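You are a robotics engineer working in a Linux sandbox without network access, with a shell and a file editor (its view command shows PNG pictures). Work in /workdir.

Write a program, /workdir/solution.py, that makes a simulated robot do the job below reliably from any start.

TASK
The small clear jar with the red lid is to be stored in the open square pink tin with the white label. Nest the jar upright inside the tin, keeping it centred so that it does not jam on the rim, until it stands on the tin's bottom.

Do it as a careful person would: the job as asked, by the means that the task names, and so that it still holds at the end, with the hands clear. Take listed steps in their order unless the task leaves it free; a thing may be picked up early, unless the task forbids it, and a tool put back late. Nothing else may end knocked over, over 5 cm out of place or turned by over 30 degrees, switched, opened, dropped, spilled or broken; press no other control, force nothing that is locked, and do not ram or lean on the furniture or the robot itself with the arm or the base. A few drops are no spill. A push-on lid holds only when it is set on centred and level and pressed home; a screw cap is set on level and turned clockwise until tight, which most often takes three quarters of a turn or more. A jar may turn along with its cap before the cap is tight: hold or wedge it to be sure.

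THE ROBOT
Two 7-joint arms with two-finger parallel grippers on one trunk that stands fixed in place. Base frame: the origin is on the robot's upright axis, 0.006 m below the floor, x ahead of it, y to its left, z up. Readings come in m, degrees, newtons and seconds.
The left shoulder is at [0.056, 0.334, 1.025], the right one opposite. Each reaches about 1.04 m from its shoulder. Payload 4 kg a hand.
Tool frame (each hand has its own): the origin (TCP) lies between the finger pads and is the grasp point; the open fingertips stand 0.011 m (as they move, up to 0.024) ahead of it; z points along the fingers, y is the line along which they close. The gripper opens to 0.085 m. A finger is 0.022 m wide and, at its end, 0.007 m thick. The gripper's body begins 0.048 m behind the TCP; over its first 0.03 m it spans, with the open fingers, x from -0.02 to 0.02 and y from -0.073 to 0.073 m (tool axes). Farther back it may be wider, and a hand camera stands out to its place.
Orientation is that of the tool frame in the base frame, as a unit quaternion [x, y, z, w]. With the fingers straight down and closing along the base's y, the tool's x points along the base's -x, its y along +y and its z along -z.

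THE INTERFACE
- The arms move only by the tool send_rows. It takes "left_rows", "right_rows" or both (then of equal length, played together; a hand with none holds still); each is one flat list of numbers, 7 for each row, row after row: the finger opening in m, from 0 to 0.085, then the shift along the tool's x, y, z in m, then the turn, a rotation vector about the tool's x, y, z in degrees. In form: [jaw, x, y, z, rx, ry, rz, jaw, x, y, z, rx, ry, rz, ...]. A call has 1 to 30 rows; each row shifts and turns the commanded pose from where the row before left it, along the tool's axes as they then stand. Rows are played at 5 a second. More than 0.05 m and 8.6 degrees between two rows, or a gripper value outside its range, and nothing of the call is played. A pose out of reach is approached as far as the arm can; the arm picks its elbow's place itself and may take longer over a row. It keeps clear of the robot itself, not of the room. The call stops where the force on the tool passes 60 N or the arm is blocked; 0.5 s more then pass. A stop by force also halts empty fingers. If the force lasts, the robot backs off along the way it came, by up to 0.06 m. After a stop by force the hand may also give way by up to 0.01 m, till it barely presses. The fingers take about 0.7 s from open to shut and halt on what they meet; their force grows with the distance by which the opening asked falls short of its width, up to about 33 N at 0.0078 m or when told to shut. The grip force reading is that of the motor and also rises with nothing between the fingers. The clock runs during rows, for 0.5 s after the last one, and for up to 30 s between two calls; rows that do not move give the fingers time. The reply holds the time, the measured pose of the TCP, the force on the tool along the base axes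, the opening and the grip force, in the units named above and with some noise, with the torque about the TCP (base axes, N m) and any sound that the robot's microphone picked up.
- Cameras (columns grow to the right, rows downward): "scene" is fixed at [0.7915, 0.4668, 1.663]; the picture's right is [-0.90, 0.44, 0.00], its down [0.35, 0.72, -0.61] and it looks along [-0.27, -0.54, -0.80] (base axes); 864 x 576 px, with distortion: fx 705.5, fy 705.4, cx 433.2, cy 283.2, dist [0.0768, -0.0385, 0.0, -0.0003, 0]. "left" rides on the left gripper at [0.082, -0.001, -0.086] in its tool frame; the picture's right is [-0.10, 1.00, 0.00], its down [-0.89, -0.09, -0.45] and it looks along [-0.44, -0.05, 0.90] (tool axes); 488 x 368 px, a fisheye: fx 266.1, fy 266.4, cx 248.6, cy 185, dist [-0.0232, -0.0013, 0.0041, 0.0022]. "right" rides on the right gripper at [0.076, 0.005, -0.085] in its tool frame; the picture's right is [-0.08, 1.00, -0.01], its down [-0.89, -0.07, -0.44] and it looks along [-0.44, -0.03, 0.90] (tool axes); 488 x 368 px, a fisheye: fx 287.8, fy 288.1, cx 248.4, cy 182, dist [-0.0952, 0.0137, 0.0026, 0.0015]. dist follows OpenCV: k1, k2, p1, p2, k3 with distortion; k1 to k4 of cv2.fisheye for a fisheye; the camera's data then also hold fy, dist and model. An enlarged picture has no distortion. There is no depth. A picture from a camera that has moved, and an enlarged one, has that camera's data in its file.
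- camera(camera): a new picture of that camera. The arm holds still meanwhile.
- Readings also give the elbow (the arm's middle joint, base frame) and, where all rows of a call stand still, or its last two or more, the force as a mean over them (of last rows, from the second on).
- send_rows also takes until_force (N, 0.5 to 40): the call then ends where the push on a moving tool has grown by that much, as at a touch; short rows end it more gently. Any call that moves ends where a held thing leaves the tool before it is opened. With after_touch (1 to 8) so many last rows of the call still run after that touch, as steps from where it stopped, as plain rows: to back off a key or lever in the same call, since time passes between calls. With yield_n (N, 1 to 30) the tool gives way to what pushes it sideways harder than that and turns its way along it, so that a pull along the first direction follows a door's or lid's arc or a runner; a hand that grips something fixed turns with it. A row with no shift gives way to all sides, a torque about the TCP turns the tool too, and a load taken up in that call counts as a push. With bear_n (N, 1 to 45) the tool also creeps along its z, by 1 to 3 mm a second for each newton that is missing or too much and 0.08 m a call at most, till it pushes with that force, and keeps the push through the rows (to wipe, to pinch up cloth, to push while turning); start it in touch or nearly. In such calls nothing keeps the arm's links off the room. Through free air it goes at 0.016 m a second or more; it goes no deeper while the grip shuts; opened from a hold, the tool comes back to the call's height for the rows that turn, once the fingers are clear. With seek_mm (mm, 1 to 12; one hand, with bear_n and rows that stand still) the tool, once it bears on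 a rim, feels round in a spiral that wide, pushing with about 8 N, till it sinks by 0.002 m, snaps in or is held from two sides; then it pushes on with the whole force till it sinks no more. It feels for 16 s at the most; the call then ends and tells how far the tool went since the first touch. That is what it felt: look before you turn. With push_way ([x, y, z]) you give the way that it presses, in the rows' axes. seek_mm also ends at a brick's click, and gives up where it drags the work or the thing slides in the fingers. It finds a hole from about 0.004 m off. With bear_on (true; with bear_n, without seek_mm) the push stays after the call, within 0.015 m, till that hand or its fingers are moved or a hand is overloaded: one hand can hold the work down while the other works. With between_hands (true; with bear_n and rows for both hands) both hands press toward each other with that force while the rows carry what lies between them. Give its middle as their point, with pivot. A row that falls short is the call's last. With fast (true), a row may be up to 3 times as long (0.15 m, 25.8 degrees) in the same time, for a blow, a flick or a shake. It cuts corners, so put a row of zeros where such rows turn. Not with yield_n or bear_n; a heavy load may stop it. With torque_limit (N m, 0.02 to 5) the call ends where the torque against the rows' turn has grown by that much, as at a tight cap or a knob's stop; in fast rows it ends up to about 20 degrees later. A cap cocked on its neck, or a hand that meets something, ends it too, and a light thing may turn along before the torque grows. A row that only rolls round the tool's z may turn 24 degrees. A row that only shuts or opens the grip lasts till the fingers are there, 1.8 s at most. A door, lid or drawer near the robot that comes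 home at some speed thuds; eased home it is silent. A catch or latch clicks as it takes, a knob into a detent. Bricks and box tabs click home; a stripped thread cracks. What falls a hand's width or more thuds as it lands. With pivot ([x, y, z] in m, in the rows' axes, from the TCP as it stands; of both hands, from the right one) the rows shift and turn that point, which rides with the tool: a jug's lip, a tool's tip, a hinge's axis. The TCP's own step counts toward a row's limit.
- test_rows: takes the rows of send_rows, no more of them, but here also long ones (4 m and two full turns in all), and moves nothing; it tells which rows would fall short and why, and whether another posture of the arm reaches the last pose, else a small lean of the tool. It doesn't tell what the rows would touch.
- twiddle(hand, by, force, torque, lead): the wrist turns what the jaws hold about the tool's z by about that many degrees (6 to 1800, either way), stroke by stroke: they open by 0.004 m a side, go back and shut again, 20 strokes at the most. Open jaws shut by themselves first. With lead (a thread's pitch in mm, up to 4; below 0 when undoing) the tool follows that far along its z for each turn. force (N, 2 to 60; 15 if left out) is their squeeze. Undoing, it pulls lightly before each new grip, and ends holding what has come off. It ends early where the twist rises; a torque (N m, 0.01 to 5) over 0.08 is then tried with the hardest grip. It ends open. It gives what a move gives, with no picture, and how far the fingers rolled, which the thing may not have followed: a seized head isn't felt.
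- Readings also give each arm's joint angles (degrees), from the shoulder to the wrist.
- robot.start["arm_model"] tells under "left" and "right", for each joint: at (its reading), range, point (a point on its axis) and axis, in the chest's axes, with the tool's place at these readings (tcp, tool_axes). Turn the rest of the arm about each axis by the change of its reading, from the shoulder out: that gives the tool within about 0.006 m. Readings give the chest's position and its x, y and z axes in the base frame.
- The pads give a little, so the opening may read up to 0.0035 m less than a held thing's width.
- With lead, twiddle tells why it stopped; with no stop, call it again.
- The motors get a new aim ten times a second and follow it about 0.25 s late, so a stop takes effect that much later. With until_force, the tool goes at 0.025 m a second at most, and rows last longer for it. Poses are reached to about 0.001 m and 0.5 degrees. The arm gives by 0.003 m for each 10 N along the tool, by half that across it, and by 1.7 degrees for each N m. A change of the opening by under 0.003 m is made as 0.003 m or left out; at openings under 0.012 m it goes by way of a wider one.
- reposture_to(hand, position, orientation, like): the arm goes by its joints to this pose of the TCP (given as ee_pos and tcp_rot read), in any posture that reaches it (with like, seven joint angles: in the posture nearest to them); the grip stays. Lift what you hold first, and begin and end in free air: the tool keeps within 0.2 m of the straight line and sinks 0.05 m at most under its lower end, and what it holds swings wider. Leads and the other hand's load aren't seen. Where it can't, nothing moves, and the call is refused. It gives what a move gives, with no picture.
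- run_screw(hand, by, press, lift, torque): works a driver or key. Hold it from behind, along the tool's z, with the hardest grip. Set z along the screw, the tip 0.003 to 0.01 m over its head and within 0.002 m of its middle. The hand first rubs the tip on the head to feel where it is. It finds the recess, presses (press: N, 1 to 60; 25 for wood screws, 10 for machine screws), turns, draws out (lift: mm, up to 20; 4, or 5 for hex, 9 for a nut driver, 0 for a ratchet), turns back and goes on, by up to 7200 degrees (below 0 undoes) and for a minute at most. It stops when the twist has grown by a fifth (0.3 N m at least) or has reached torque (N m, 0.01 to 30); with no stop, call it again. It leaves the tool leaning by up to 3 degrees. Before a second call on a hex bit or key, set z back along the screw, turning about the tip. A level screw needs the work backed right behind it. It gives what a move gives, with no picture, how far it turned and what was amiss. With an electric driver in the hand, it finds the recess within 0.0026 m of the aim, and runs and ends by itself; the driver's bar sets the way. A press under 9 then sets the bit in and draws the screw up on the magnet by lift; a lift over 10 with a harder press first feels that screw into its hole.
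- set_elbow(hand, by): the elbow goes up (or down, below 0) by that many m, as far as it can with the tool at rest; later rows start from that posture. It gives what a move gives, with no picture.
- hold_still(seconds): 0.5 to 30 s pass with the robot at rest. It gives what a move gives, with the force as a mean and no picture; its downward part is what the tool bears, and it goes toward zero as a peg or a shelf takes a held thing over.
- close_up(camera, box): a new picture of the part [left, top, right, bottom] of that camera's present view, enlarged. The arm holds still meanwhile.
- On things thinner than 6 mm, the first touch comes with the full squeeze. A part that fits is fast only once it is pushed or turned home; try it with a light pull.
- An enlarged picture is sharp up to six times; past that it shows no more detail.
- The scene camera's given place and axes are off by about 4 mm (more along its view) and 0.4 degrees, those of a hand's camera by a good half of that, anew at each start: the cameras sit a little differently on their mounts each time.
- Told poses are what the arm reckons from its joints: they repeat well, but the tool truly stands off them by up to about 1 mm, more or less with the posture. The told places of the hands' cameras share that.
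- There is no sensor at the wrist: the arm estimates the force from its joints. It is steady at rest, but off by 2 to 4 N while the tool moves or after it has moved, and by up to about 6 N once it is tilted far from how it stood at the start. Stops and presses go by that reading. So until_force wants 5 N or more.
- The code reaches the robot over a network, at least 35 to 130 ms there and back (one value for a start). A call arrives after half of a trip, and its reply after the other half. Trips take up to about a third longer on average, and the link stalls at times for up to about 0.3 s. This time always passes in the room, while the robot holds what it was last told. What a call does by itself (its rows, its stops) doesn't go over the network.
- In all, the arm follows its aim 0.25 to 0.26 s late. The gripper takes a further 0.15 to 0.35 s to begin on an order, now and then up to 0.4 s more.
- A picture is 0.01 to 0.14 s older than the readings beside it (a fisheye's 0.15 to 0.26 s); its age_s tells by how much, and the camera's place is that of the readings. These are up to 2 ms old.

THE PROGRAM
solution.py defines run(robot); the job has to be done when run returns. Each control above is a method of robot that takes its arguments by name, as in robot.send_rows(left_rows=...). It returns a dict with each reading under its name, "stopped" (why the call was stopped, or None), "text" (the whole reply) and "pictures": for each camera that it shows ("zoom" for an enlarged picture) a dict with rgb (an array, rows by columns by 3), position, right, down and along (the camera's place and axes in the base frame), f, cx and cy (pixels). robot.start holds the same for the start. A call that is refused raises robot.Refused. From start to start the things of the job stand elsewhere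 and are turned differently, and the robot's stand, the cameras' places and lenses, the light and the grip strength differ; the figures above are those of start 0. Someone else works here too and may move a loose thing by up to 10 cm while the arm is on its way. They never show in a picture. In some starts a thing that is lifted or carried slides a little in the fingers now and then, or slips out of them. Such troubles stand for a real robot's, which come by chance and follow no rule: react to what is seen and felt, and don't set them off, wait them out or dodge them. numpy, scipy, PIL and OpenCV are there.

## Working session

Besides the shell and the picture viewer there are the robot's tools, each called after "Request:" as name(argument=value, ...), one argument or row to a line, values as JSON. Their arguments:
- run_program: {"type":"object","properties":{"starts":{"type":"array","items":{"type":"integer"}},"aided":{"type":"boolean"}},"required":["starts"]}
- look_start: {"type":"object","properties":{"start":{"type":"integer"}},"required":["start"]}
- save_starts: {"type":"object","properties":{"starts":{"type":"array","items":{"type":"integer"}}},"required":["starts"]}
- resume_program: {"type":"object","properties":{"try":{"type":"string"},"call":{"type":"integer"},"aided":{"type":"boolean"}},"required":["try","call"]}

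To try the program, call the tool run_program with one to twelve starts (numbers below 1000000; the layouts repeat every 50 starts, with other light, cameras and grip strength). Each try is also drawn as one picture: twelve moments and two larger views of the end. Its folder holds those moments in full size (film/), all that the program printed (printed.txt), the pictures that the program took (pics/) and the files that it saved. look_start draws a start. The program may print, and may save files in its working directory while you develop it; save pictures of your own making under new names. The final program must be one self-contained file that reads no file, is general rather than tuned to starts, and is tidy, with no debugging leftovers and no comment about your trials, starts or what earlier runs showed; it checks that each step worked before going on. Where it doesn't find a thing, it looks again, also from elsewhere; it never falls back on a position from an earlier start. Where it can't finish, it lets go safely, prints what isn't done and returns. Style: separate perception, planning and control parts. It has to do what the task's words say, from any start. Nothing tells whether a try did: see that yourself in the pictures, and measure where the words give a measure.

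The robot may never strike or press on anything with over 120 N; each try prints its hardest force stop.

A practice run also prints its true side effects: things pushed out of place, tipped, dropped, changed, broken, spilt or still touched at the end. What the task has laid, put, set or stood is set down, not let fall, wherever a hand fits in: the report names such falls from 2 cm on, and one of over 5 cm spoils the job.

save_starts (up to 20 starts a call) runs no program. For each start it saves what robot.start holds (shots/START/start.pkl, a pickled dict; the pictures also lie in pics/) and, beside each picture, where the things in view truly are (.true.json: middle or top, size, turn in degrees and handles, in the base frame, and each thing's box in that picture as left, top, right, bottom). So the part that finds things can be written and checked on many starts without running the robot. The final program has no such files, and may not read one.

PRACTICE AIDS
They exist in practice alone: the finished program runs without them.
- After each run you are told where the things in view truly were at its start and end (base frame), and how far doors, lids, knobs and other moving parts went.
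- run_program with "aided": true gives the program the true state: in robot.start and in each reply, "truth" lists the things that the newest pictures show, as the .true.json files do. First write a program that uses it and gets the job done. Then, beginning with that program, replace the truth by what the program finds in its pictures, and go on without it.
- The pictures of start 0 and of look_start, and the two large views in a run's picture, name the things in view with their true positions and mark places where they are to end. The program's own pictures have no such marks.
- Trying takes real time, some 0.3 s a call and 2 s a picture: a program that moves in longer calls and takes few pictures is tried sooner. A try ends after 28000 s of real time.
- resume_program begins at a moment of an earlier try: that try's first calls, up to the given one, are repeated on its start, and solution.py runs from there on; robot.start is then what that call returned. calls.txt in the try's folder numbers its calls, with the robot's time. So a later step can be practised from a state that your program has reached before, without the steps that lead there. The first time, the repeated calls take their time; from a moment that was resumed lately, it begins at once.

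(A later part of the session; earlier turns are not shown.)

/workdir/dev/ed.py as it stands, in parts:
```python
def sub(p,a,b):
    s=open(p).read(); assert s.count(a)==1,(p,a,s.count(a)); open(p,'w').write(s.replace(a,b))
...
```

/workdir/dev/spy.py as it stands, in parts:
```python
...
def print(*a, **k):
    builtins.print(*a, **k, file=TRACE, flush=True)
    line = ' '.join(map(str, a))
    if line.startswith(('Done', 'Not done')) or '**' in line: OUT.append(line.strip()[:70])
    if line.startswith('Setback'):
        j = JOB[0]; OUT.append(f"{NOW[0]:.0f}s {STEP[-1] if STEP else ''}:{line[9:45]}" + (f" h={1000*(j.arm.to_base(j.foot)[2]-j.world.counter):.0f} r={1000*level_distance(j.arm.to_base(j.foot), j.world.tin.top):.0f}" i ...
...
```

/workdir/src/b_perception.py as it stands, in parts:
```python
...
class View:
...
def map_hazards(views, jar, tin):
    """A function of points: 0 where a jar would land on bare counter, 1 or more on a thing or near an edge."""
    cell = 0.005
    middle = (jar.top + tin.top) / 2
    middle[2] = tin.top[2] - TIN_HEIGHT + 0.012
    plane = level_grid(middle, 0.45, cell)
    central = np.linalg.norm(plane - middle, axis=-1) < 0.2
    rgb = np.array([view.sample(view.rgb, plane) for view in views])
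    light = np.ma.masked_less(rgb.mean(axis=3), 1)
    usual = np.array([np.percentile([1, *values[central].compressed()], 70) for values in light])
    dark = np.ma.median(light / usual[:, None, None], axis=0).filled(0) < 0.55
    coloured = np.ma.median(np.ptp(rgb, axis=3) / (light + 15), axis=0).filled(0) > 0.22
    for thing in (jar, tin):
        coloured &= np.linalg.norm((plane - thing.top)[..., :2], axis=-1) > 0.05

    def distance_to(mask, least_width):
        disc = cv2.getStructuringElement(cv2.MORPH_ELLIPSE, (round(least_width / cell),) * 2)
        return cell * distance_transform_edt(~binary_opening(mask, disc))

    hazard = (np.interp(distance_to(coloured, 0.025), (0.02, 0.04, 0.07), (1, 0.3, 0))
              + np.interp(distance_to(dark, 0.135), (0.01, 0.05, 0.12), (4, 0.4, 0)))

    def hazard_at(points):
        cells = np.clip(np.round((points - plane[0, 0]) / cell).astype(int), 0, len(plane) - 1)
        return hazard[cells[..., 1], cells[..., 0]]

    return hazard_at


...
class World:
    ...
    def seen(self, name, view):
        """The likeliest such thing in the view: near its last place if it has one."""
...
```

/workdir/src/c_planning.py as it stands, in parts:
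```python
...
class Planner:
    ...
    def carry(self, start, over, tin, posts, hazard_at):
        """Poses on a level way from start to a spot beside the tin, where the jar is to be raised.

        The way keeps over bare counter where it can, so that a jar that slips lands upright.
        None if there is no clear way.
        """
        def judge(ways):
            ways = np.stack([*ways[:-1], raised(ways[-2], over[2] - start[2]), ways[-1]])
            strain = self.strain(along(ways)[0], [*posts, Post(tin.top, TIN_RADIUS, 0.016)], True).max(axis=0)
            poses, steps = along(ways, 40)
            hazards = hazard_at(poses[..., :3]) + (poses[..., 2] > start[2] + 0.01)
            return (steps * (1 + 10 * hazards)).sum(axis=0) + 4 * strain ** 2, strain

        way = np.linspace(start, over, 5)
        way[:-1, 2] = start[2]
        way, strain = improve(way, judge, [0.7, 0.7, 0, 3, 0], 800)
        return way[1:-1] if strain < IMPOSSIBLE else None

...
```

View /workdir/runs/026_start212/film.png

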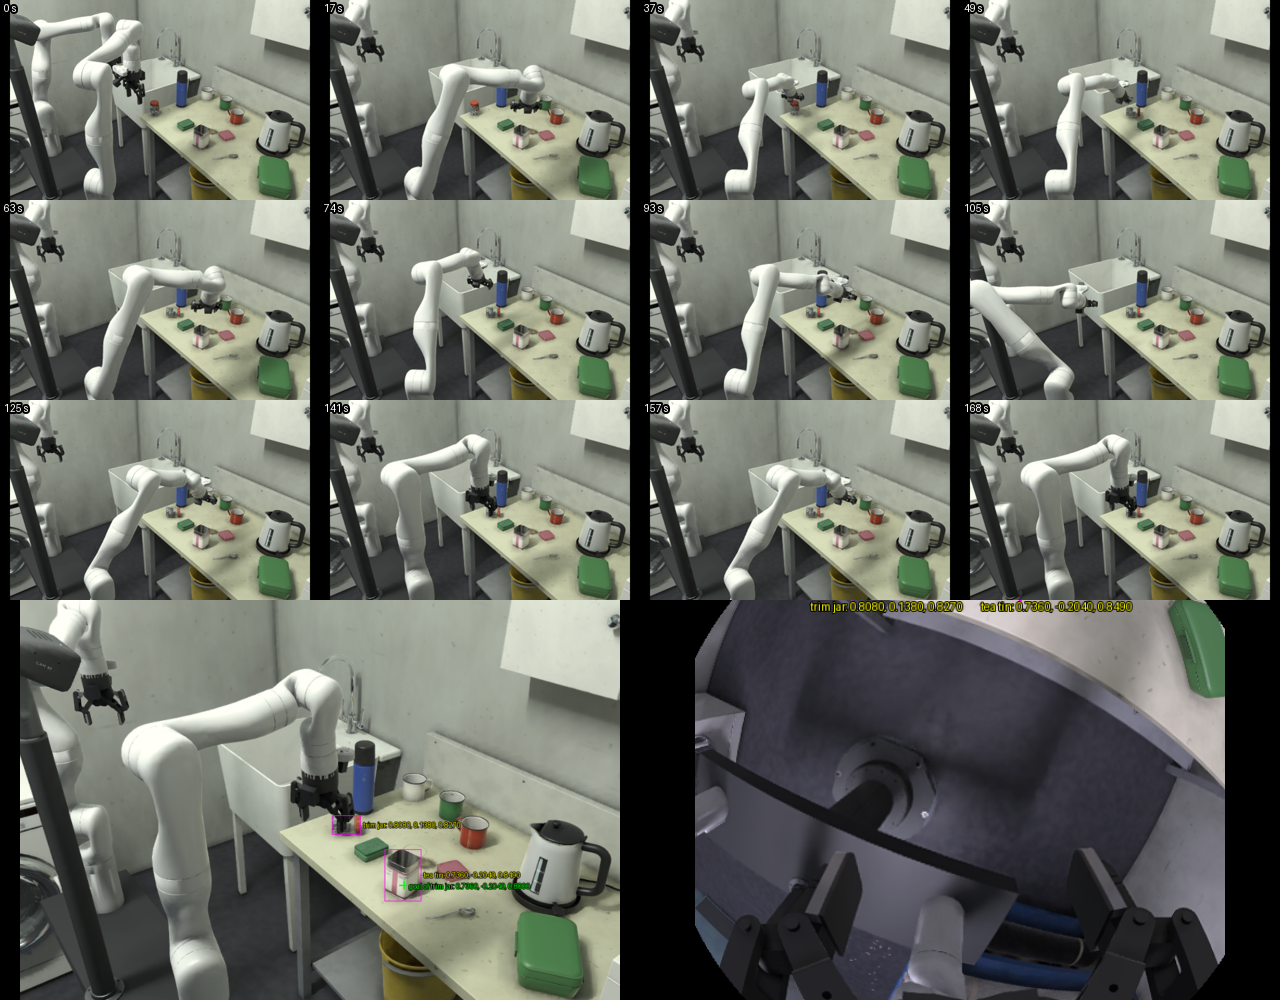

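View /workdir/runs/026_start221/film.png

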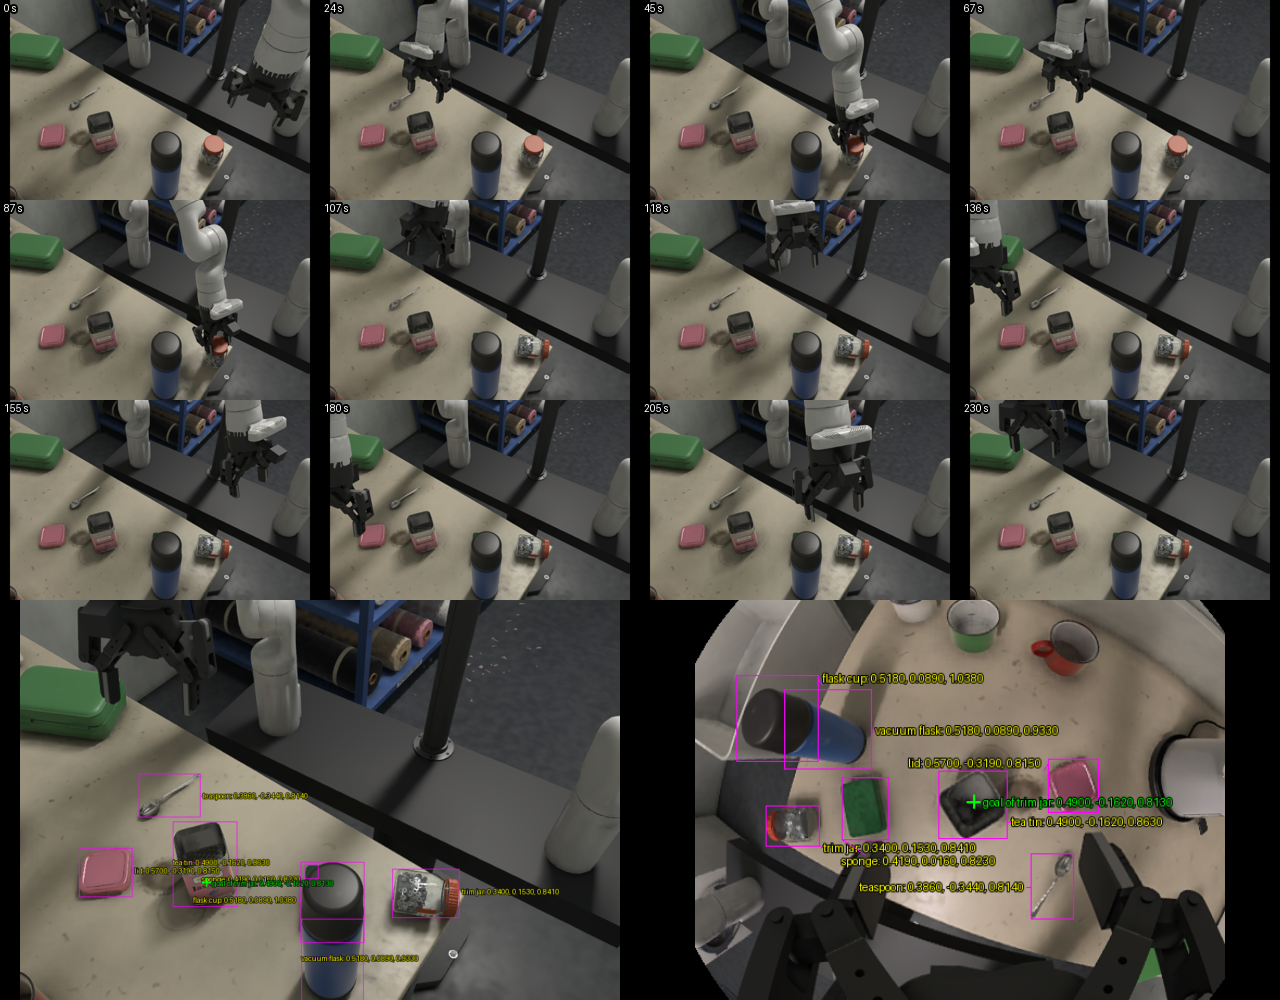

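```bash
cd /workdir; echo ------; cat dev/t_land2.py; echo -----; cat dev/lib.py; cat dev/ed.py
```

```text
------
from lib import *
import re,os
for d in sorted(glob.glob('../runs/0*_start*')):
    f=d+'/trace.txt' if os.path.exists(d+'/trace.txt') else d+'/printed.txt'
    if int(d[8:11])<13 or not os.path.exists(d+'/log.pkl'): continue
    txt=open(f).read()
    ts=re.findall(r't=([\d.]+) .*row (\d+) \((\w+) hand.*left the tool',txt)
    if not ts: continue
    L=pickle.load(open(d+'/log.pkl','rb'))
    for t,row,h in ts:
        t=float(t)
        B=[e for e in L if e[3]['t']<=t][-1]; E=[e for e in L if e[3]['t']>t+1]
        if not E: continue
        K1=E[min(2,len(E)-1)][4]; st=E[0][3]
        ax=S.Rotation.from_quat(st[h+'_tcp_rot']).as_matrix(); hd=S.bearing(ax[:,0]); lean=np.arcsin(ax[2,0])
        lid=np.array(st[h+'_ee_pos'])+ax@S.pinch_point(lean)
        R=S.Rotation.from_rotvec(-hd*S.UP)
        print(d[8:].ljust(13),f"row {row:>2} lean {lean/S.DEG:.0f} g {B[3][h+'_grasp_force']} hand went {R.apply(1000*(lid-B[4]['trim jar']['centre']))[:2]} jar went {R.apply(1000*np.subtract(K1['trim jar']['centre'],B[4]['trim jar']['centre']))[:2]} tilt {K1['trim jar']['tilt']}")
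-----
import pickle,glob,sys,numpy as np,types,cv2
np.set_printoptions(precision=1,suppress=True,linewidth=200)
src=''.join(open(f'/workdir/src/{f}.py').read() for f in 'a_head b_perception c_planning d_control e_job'.split())
S=types.ModuleType('S'); sys.modules['S']=S; exec(src,S.__dict__)
def mont(ims,cols,w,h,path):
    t=[cv2.resize(i,(w,h),interpolation=cv2.INTER_AREA) for i in ims]
    t+=[np.zeros((h,w,3),np.uint8)]*(-len(t)%cols)
    cv2.imwrite(path,np.vstack([np.hstack(t[i:i+cols]) for i in range(0,len(t),cols)]))
def sub(p,a,b):
    s=open(p).read(); assert s.count(a)==1,(p,a,s.count(a)); open(p,'w').write(s.replace(a,b))
def between(p,a,b,new):
    s=open(p).read(); i=s.index(a); j=s.index(b,i+1) if b else len(s); open(p,'w').write(s[:i]+new+s[j:])
H,P,L,C,J=[f'/workdir/src/{f}.py' for f in 'a_head b_perception c_planning d_control e_job'.split()]
```

```bash
cd /workdir && python3 -c "
import cv2, numpy as np
ims=[cv2.imread(f) for f in ['runs/026_start212/map0042.png','runs/026_start221/map0042.png','runs/026_start221/map0085.png']]
cv2.imwrite('pics/maps026.png', cv2.resize(np.hstack(ims),None,fx=2,fy=2))
"; grep -n "" runs/026_start212/calls.txt | sed -n 36,48p | cut -c1-260
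```

```text
36:36 42.5 s send_rows
37:37 44.4 s camera
38:38 46.0 s send_rows
39:39 47.9 s send_rows
40:40 49.5 s send_rows
41:41 51.4 s send_rows
42:42 53.6 s send_rows
43:43 54.4 s send_rows
44:44 55.5 s send_rows
45:45 55.6 s camera
46:46 56.7 s hold_still
47:47 56.8 s camera
48:48 57.9 s hold_still
```

View /workdir/pics/maps026.png

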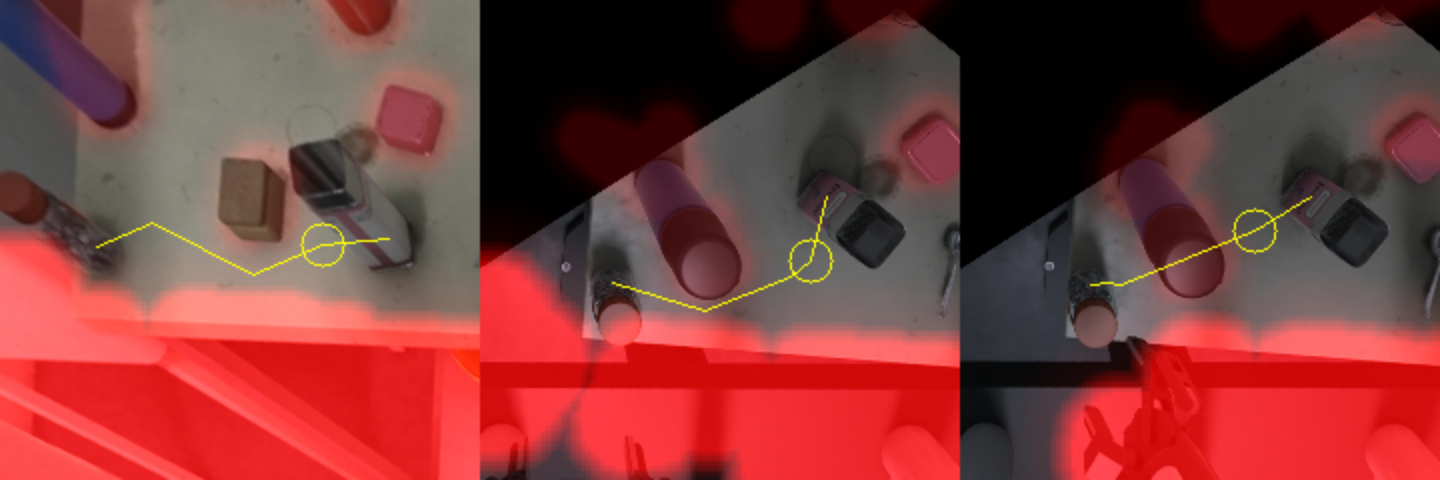

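```bash
cd /workdir/dev && PYTHONPATH=. python3 t_land2.py
```

```text
Traceback (most recent call last):
  File "/workdir/dev/t_land2.py", line 1, in <module>
    from lib import *
  File "/workdir/dev/lib.py", line 1, in <module>
    import pickle,glob,sys,numpy as np,types,cv2
ModuleNotFoundError: No module named 'cv2'
```

```bash
cd /workdir/dev && echo $PYTHONPATH; python3 t_land2.py
```

```text
015_start3    row  9 lean 42 g 0.0 hand went [ 1.  -0.8] jar went [0.1 3.6] tilt 0
015_start3    row 10 lean 42 g 0.1 hand went [-0.3 -0.7] jar went [ 25.6 -10.4] tilt 0
015_start3    row  6 lean 45 g 0.0 hand went [-70.3 -69.9] jar went [-41.  -47.2] tilt 0
016_start3    row  6 lean 45 g 34.6 hand went [  53.8 -128.3] jar went [ 33. -51.] tilt 0
016_start3    row  4 lean 45 g 34.5 hand went [-0.7  0.7] jar went [ 2.2 -0.4] tilt 0
016_start5    row  4 lean 24 g 39.6 hand went [-1.  -0.3] jar went [12.1  0.1] tilt 0
016_start5    row  4 lean 24 g 39.7 hand went [-0.5 -0.3] jar went [3.5 0.7] tilt 0
016_start6    row  6 lean 42 g 31.6 hand went [101.1 -47.7] jar went [ 38.4 -27. ] tilt 0
016_start6    row  4 lean 42 g 31.8 hand went [71.4  2.8] jar went [30.3  9. ] tilt 0
019_start26   row  4 lean 36 g 40.5 hand went [-0.9  1.2] jar went [3.2 3.8] tilt 0
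019_start28   row 15 lean 54 g 31.7 hand went [ 109.9 -342.8] jar went [ 119.3 -268.8] tilt 0
020_start26   row  4 lean 36 g 40.4 hand went [0.8 1. ] jar went [2.9 0.7] tilt 0
020_start26   row 12 lean 42 g 40.9 hand went [ 124.  -304.8] jar went [ 134.2 -255.6] tilt 0
020_start26   row  1 lean 27 g 0.0 hand went [-18.  -2.] jar went [0. 0.] tilt 0
020_start26   row  4 lean 24 g 40.8 hand went [-0.3  0.8] jar went [1.9 3.7] tilt 0
020_start71   row  1 lean 24 g 24.8 hand went [-14.  -14.9] jar went [13.8 -2.8] tilt 0
020_start71   row  1 lean 24 g 24.9 hand went [ 0.  -2.5] jar went [ 2.5 -3.3] tilt 0
021_start23   row  6 lean 30 g 20.5 hand went [  13.6 -119.9] jar went [ 15.2 -46.1] tilt 0
021_start23   row  4 lean 24 g 20.6 hand went [0.1 0.1] jar went [7.7 3.1] tilt 0
022_start3    row  5 lean 43 g 34.6 hand went [  21.3 -114.7] jar went [ -1.7 -49.6] tilt 0
022_start3    row  4 lean 45 g 34.4 hand went [-0.4  0. ] jar went [ 0.8 -0.6] tilt 0
022_start5    row 10 lean 23 g 39.4 hand went [-166.9 -217.3] jar went [-180.6 -279.5] tilt 90
022_start6    row  4 lean 45 g 31.8 hand went [ 0.1 -0.2] jar went [-3.1  5.1] tilt 0
023_start105  row  4 lean 27 g 31.4 hand went [-0.1  0.2] jar went [-0.3  1. ] tilt 0
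023_start105  row 10 lean 24 g 32.0 hand went [-224.6 -108.7] jar went [-259.3 -151. ] tilt 90
024_start151  row  5 lean 30 g 35.0 hand went [-50.    3.8] jar went [-12.   19.1] tilt 0
024_start151  row  3 lean 24 g 34.7 hand went [-0.2 -0.8] jar went [-5.7 -7.6] tilt 0
024_start152  row  9 lean 24 g 20.8 hand went [-48.9 -51.7] jar went [-40.3  17.4] tilt 90
024_start160  row  4 lean 27 g 23.0 hand went [-0.3  0.3] jar went [2.6 1.8] tilt 0
024_start160  row  6 lean 27 g 22.6 hand went [-75.  -88.7] jar went [-1269.4    -8.5] tilt 90
024_start161  row  6 lean 36 g 36.5 hand went [-78.   62.2] jar went [-89.9  27.5] tilt 0
025_start163  row  4 lean 36 g 40.2 hand went [-1.7  0.1] jar went [11.6 18.6] tilt 0
025_start164  row  4 lean 24 g 28.0 hand went [0.5 1.1] jar went [-9.7 -3. ] tilt 0
025_start164  row  4 lean 24 g 27.6 hand went [-0.3 -1. ] jar went [-2.  -0.2] tilt 0
025_start171  row 16 lean 24 g 42.5 hand went [ -72.1 -300.8] jar went [ -69.7 -284.7] tilt 0
025_start176  row  4 lean 39 g 23.2 hand went [-0.4  0.1] jar went [0.9 4.4] tilt 0
026_start161  row 10 lean 36 g 36.5 hand went [ 86.4 -36.7] jar went [72.3 60.2] tilt 0
026_start200  row 11 lean 42 g 1.8 hand went [1.7 2. ] jar went [0. 0.] tilt 0
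026_start212  row  5 lean 42 g 39.0 hand went [ -16.  -102.2] jar went [  35.3 -122.7] tilt 90
026_start215  row  8 lean 33 g 21.6 hand went [  41.2 -173.6] jar went [  46.9 -108.2] tilt 0
026_start215  row  4 lean 39 g 21.6 hand went [ 0.3 -0.5] jar went [12.4 -5.2] tilt 0
026_start218  row  8 lean 51 g 29.1 hand went [  72.4 -149.5] jar went [ 38.6 -86.3] tilt 0
026_start221  row  4 lean 24 g 29.0 hand went [0.2 0.2] jar went [6.5 8.6] tilt 0
026_start221  row 16 lean 24 g 28.9 hand went [  63.4 -156.6] jar went [-15.1 -18.7] tilt 90
026_start227  row  7 lean 33 g 21.7 hand went [-110.5 -111.5] jar went [-92.6 -48.3] tilt 0
```

```bash
cd /workdir/dev && cat carryset.py; echo ----; cat t_carry.py; echo ----; cat t_plan.py; python3 - <<'E'
import pickle,numpy as np
L=pickle.load(open('../runs/026_start221/log.pkl','rb'))
print(L[-1][4]['sponge']); print(L[-1][4]['trim jar']); print(L[-1][4]['lid']); print(L[-1][4]['teaspoon'])
s=pickle.load(open('../shots/0/start.pkl','rb'))
print(s['arm_model']['left'])
E
```

```text
from lib import *
import os
out=[];seen=set()
for d in sorted(glob.glob('../runs/0*_start*'))[::-1]:
    n=int(d.split('start')[1])
    if not os.path.exists(d+'/log.pkl') or int(d.split('/')[-1][:3])<13: continue
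    try: L=pickle.load(open(d+'/log.pkl','rb'))
    except Exception: continue
    if not L or len(L[0])!=5 or 'sponge' not in L[-1][4]: continue
    pics=[]
    for name,k,rep,st,K in L:
        h=[h for h in ('left','right') if st[h+'_opening']<0.07]
        if h: break
        if name=='camera': pics.append((k['camera'],rep['pictures'][k['camera']]))
    else: continue
    h=h[0]
    views=[p for i,(c,p) in enumerate(pics[:-1]) if c!='scene' or i==0]
    K=dict(K)
    for e in L:
        for a,b in e[4].items(): K.setdefault(a,b)
    key=(n,)+tuple(np.round(K['trim jar']['centre'][:2]+K['tea tin']['centre'][:2],2))
    if key in seen: continue
    seen.add(key)
    out.append(dict(d=d,n=n,hand=h,views=views,st=st,K=K))
pickle.dump(out,open('carries.pkl','wb')); print(len(out), sorted(o['n'] for o in out)); print(out[0]['K']['sponge'], out[0]['K']['lid'], list(out[0]['K']))
----
from lib import *
import time
from multiprocessing import Pool
D=pickle.load(open('carries.pkl','rb'))
def top(t): return np.array([*t['centre'][:2], t['foot_top_z'][1]])
def one(o):
    K=o['K']; start=pickle.load(open(f"../shots/{o['n']%50}/start.pkl",'rb'))
    P=S.Planner(start,o['hand']); w=S.World()
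    w.note_measured('tin',S.Thing(top(K['tea tin']),K['tea tin']['yaw']*S.DEG)); w.things['jar']=S.Thing(top(K['trim jar']))
    w.add_views([S.View(p) for p in o['views']])
    ax=S.Rotation.from_quat(o['st'][o['hand']+'_tcp_rot']).as_matrix(); tcp=np.array(o['st'][o['hand']+'_ee_pos'])
    pose=np.array([*tcp,S.bearing(ax[:,0]),np.arcsin(ax[2,0])]); lifted=S.raised(pose,S.CARRY_HEIGHT)
    over=P.nesting(w.jar,w.tin,pose[4],w.posts())[1][0]
    t0=time.process_time(); hz=w.hazards(); way=P.carry(lifted,over,w.tin,w.posts(),hz); dt=time.process_time()-t0
    pts=[lifted,*way,S.raised(way[-1],over[2]-way[-1][2]),over]
    path=np.concatenate([np.linspace(a,b,int(np.linalg.norm((a-b)[:3])/.001)+1) for a,b in zip(pts,pts[1:])])
    poly=(np.array(K['sponge']['corners'])[:,:2]*1000).astype(np.float32)
    dist=np.array([-cv2.pointPolygonTest(poly,(float(p[0]*1000),float(p[1]*1000)),True) for p in path])
    fl=S.Post(np.array([*K['flask cup']['centre'][:2],w.counter+S.FLASK_HEIGHT]),S.FLASK_RADIUS,1.0)
    gap=1000*(1-np.sqrt((P.strain(path,[fl],True)-P.strain(path,[],True)).max()))
    dl=1000*np.linalg.norm(path[:,:2]-K['lid']['centre'][:2],axis=1).min() if 'lid' in K else 999
    c=(w.jar.top+w.tin.top)/2; st=np.arange(-.33,.33,.003); plane=np.stack(np.broadcast_arrays(c[0]-st[20:-20,None],c[1]-st,w.counter),axis=-1)
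    stack=np.array([v.sample(v.rgb,plane) for v in w.views]); stack[stack.sum(-1)<1]=np.nan
    import warnings; warnings.simplefilter('ignore')
    im=np.nan_to_num(np.nanmedian(stack,axis=0))[...,::-1]*.7; im[...,2]+=70*np.minimum(hz(plane),2); im=im.clip(0,255).astype(np.uint8).copy()
    px=lambda p:(int((c[1]-p[1]+.33)/.003),int((c[0]-p[0]+.27)/.003))
    cv2.polylines(im,[np.array([px(p) for p in pts])],False,(0,255,255),1); cv2.circle(im,px(way[-1]),11,(0,255,255))
    cv2.polylines(im,[np.array([px(p) for p in poly/1000])],True,(0,255,0),1); cv2.circle(im,px(fl.top),13,(255,100,0))
    danger=((dist<34)&(dist>-8)).sum()
    cv2.putText(im,f"{o['n']} d{danger} g{gap:.0f}",(4,14),0,.45,(255,255,255))
    return o['n'],danger,len(path),dist.min(),gap,dl,P.strain(path,[],True).max(),dt,im
if __name__=='__main__':
    R=sorted(Pool(2).map(one,D),key=lambda r:r[0]); A=np.array([r[:-1] for r in R])
    print('danger share %.3f'%(A[:,1].sum()/A[:,2].sum()),'mean danger %.0f len %.0f'%(A[:,1].mean(),A[:,2].mean()),'cases',(A[:,1]>0).sum(),'/',len(A),'flask gaps',np.sort(A[:,4])[:6],'lid',np.sort(A[:,5])[:4],'strain',np.sort(A[:,6])[-4:],'time',A[:,7].max())
    mont([r[-1] for r in R],7,220,180,'/tmp/m.png')
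----
import json,pickle,time,glob
exec(''.join(open(f).read() for f in sorted(glob.glob('src/*.py'))))
np.set_printoptions(precision=2,suppress=True)
for s in range(30):
    d=pickle.load(open(f'shots/{s}/start.pkl','rb'))
    w=World(); t0=time.time(); miss=w.survey([View(d['pictures'][c]) for c in('scene','left','right')]); t1=time.time()
    o=[]
    for h in('left','right'):
        P=Planner(d,h); c,l=P.lean(w.jar,w.tin,w.posts()); cg,g=P.grasp(w.jar,w.tin,l,w.posts()); cn,n=P.nesting(w.jar,w.tin,l,w.posts())
        t2=time.time(); way=P.route(g[2],n[0],[*w.posts(),Post(w.clutter_height()*UP,np.inf,0.015)],True); t3=time.time()
        det=None if way is None else round(np.linalg.norm(np.diff(np.vstack([g[2],way])[:,:3],axis=0),axis=1).sum()-np.linalg.norm((g[2]-n[0])[:3]),2)
        o.append(f"{h[0]} c={c:.1f}({cg:.1f},{cn:.1f}) lean {l/DEG:.0f} hj {(g[0,3]-bearing(w.jar.top-P.shoulder))/DEG:.0f} ht {(n[0,3]-bearing(w.tin.top-P.shoulder))/DEG:.0f} od {wrap((n[0,3]-w.tin.yaw)/DEG-45,90):.0f} det {det}")
    print(s,miss,' | '.join(o),f'{t1-t0:.1f} {time.time()-t1:.1f}')
{'name': 'sponge', 'centre': [0.419, 0.016, 0.823], 'corners': [[0.444, 0.064, 0.81], [0.365, 0.02, 0.81], [0.395, -0.032, 0.81], [0.473, 0.012, 0.823]], 'top_z': 0.838}
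{'name': 'trim jar', 'centre': [0.34, 0.153, 0.841], 'size': [0.068, 0.068, 0.095], 'yaw': -157.0, 'tilt': 90, 'foot_top_z': [0.793, 0.888]}
{'name': 'lid', 'centre': [0.57, -0.319, 0.815], 'size': [0.082, 0.082, 0.018], 'yaw': -49.0, 'tilt': 0, 'foot_top_z': [0.806, 0.824]}
{'name': 'teaspoon', 'centre': [0.386, -0.344, 0.814], 'size': [0.14, 0.029, 0.014], 'yaw': -8.0, 'tilt': 0, 'foot_top_z': [0.806, 0.821], 'handles': [[0.367, -0.342, 0.813]]}
{'at': [-42.97, 23.31, -88.2, 82.45, 23.54, 96.15, 137.71], 'range': [[-175.0, 175.0], [-126.0, 126.0], [-175.0, 175.0], [2.0, 145.0], [-175.0, 175.0], [-117.0, 117.0], [-175.0, 175.0]], 'point': [[0.06, 0.33, -0.1284], [0.0563, 0.3339, 0.0], [0.1129, 0.3953, 0.1932], [0.1697, 0.448, 0.3889], [0.3186, 0.3042, 0.414], [0.3963, 0.2331, 0.4255], [0.3965, 0.233, 0.2581]], 'axis': [[0.0, 0.0, -1.0], [-0.6816, 0.7317, 0.0], [0.2896, 0.2697, 0.9184], [0.6502, 0.6487, -0.3955], [0.7344, -0.67, 0.1084], [0.6739, 0.7389, 0.0016], [0.002, 0.0003, -1.0]], 'slides': [False, False, False, False, False, False, False], 'tcp': [0.3968, 0.233, 0.116], 'tool_axes': [[-1.0, 0.0014, -0.002], [0.0014, 1.0, 0.0003], [0.002, 0.0003, -1.0]]}
```

```bash
cd /workdir/dev && nproc && cat > carryset.py <<'E'
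from lib import *
import os
out=[];seen=set()
for d in sorted(glob.glob('../runs/0*_start*'))[::-1]:
    n=int(d.split('start')[1])
    if not os.path.exists(d+'/log.pkl') or int(d.split('/')[-1][:3])<21: continue
    try: L=pickle.load(open(d+'/log.pkl','rb'))
    except Exception: continue
    if not L or len(L[0])!=5 or 'sponge' not in L[-1][4]: continue
    pics=[]; held=False
    C=[e for e in L if e[0]=='camera']
    for i,(name,k,rep,st,K) in enumerate(C):
        h=[h for h in ('left','right') if 0.05<st[h+'_opening']<0.07]
        if not h:
            held=False
            if k['camera']=='scene':
                if i+2<len(C) and {C[i+1][1]['camera'],C[i+2][1]['camera']}=={'left','right'}: pics=[]
                else: continue
            pics.append(rep['pictures'][k['camera']]); continue
        if held: continue
        held=True; h=h[0]; K=dict(K)
        for e in L:
            for a,b in e[4].items(): K.setdefault(a,b)
        key=(n%50,)+tuple(np.round(K['trim jar']['centre'][:2]+K['tea tin']['centre'][:2],3))
        if key in seen or k['camera']!='scene': continue
        seen.add(key)
        out.append(dict(d=d,n=n,hand=h,views=pics[:-2],st=st,K=K))
pickle.dump(out,open('carries.pkl','wb')); print(len(out), sorted(o['n'] for o in out))
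E
python3 carryset.py && python3 t_carry.py && cp /tmp/m.png ../pics/carry_b.png
```

```text
2
72 [2, 3, 3, 3, 4, 5, 6, 6, 7, 7, 10, 12, 17, 17, 17, 23, 23, 23, 102, 105, 105, 107, 109, 113, 151, 151, 151, 152, 153, 154, 156, 157, 158, 159, 160, 160, 161, 161, 161, 161, 163, 163, 164, 164, 164, 166, 167, 169, 171, 171, 172, 173, 176, 176, 178, 179, 200, 203, 206, 209, 212, 215, 215, 215, 215, 218, 218, 221, 221, 224, 227, 227]
danger share 0.052 mean danger 22 len 414 cases 16 / 72 flask gaps [ 7.3 13.2 13.6 24.7 25.1 27.9] lid [107.  115.5 115.5 115.6] strain [0.3 0.3 0.6 0.8] time 1.3537549319999993
```

View /workdir/pics/carry_b.png

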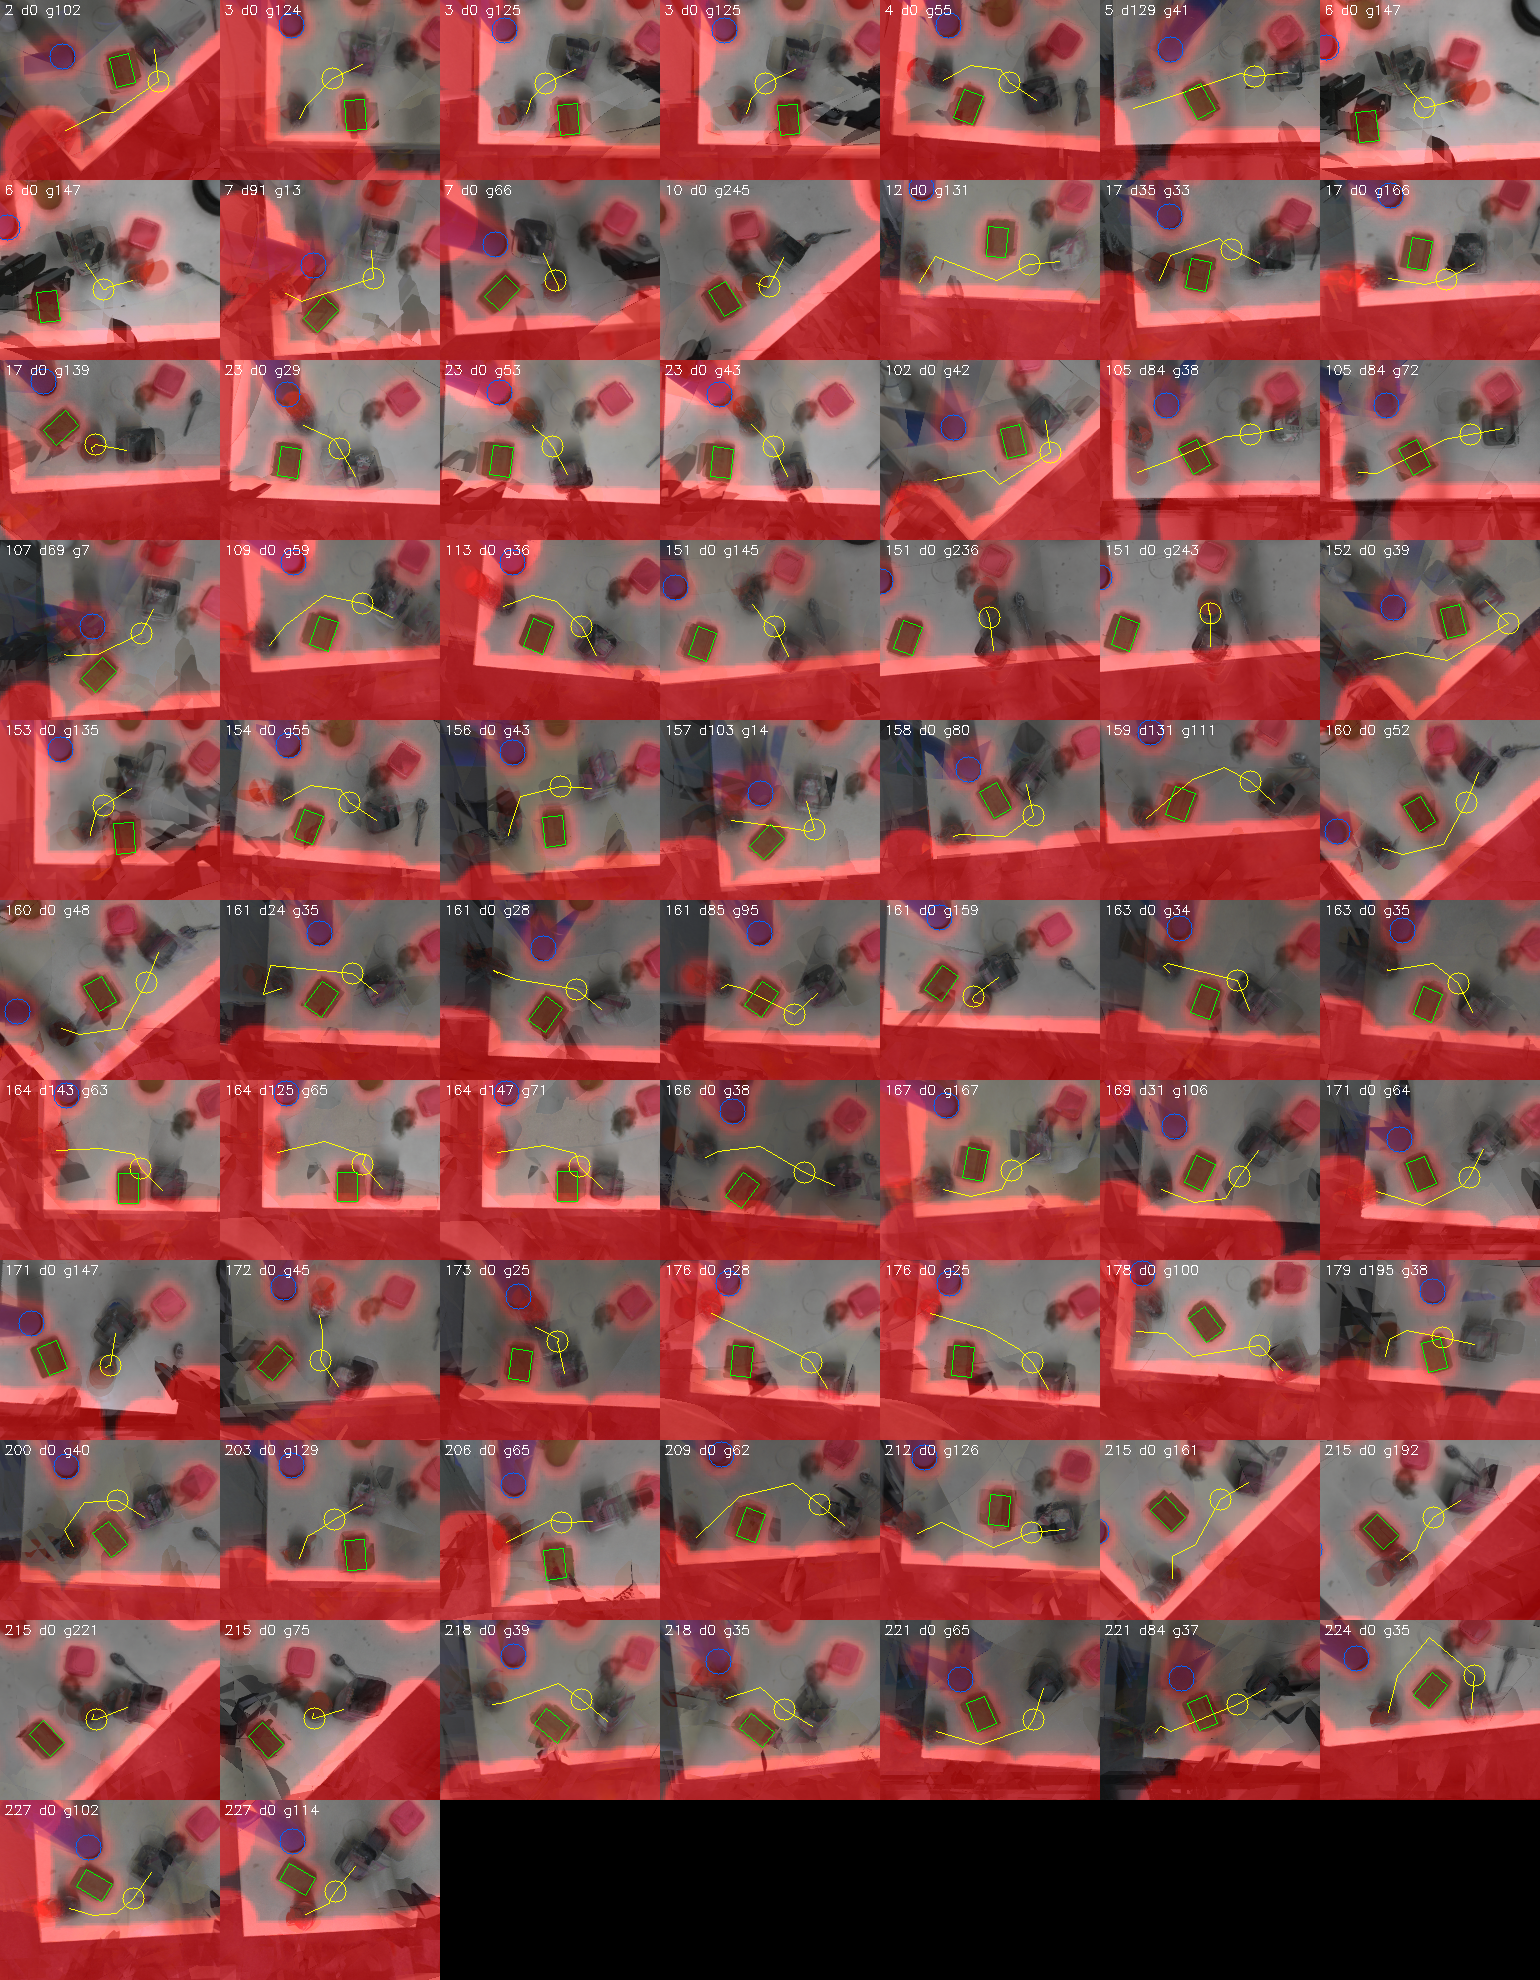

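```bash
cd /workdir && rm -rf src_before_rest && cp -r src dev/src_026 && cd dev && python3 - <<'E'
from ed import *
sub(P,"""    hazard = (np.interp(distance_to(coloured, 0.025), (0.02, 0.04, 0.07), (1, 0.3, 0))
              + np.interp(distance_to(dark, 0.135), (0.01, 0.05, 0.12), (4, 0.4, 0)))""",
"""    hazard = (np.interp(distance_to(coloured, 0.025), (0.025, 0.04, 0.07), (1, 0.2, 0))
              + np.interp(distance_to(dark, 0.135), (0.01, 0.04, 0.1), (3, 0.25, 0)))""")
sub(L,"""            hazards = hazard_at(poses[..., :3]) + (poses[..., 2] > start[2] + 0.01)
            return (steps * (1 + 10 * hazards)).sum(axis=0) + 4 * strain ** 2, strain""",
"""            hazards = hazard_at(poses[..., :3]) + 0.4 * (poses[..., 2] > start[2] + 0.01)
            return (steps * (1 + 25 * hazards)).sum(axis=0) + 10 * strain ** 2, strain""")
E
python3 t_carry.py; sed -i 's/\[0.7, 0.7, 0, 3, 0\], 800)/[0.7, 0.7, 0, 3, 0], 4000)/' ../src/c_planning.py; python3 t_carry.py; cp /tmp/m.png ../pics/carry_c.png
```

```text
danger share 0.031 mean danger 13 len 428 cases 14 / 72 flask gaps [ 7.3 14.1 14.4 25.1 28.5 28.7] lid [108.7 115.5 115.5 115.6] strain [0.2 0.3 0.6 0.8] time 1.320398872000002
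danger share 0.030 mean danger 13 len 425 cases 13 / 72 flask gaps [ 8.3 12.5 14.9 25.1 27.8 28.5] lid [106.9 115.5 115.5 115.6] strain [0.2 0.3 0.6 0.8] time 6.567142658999998
```

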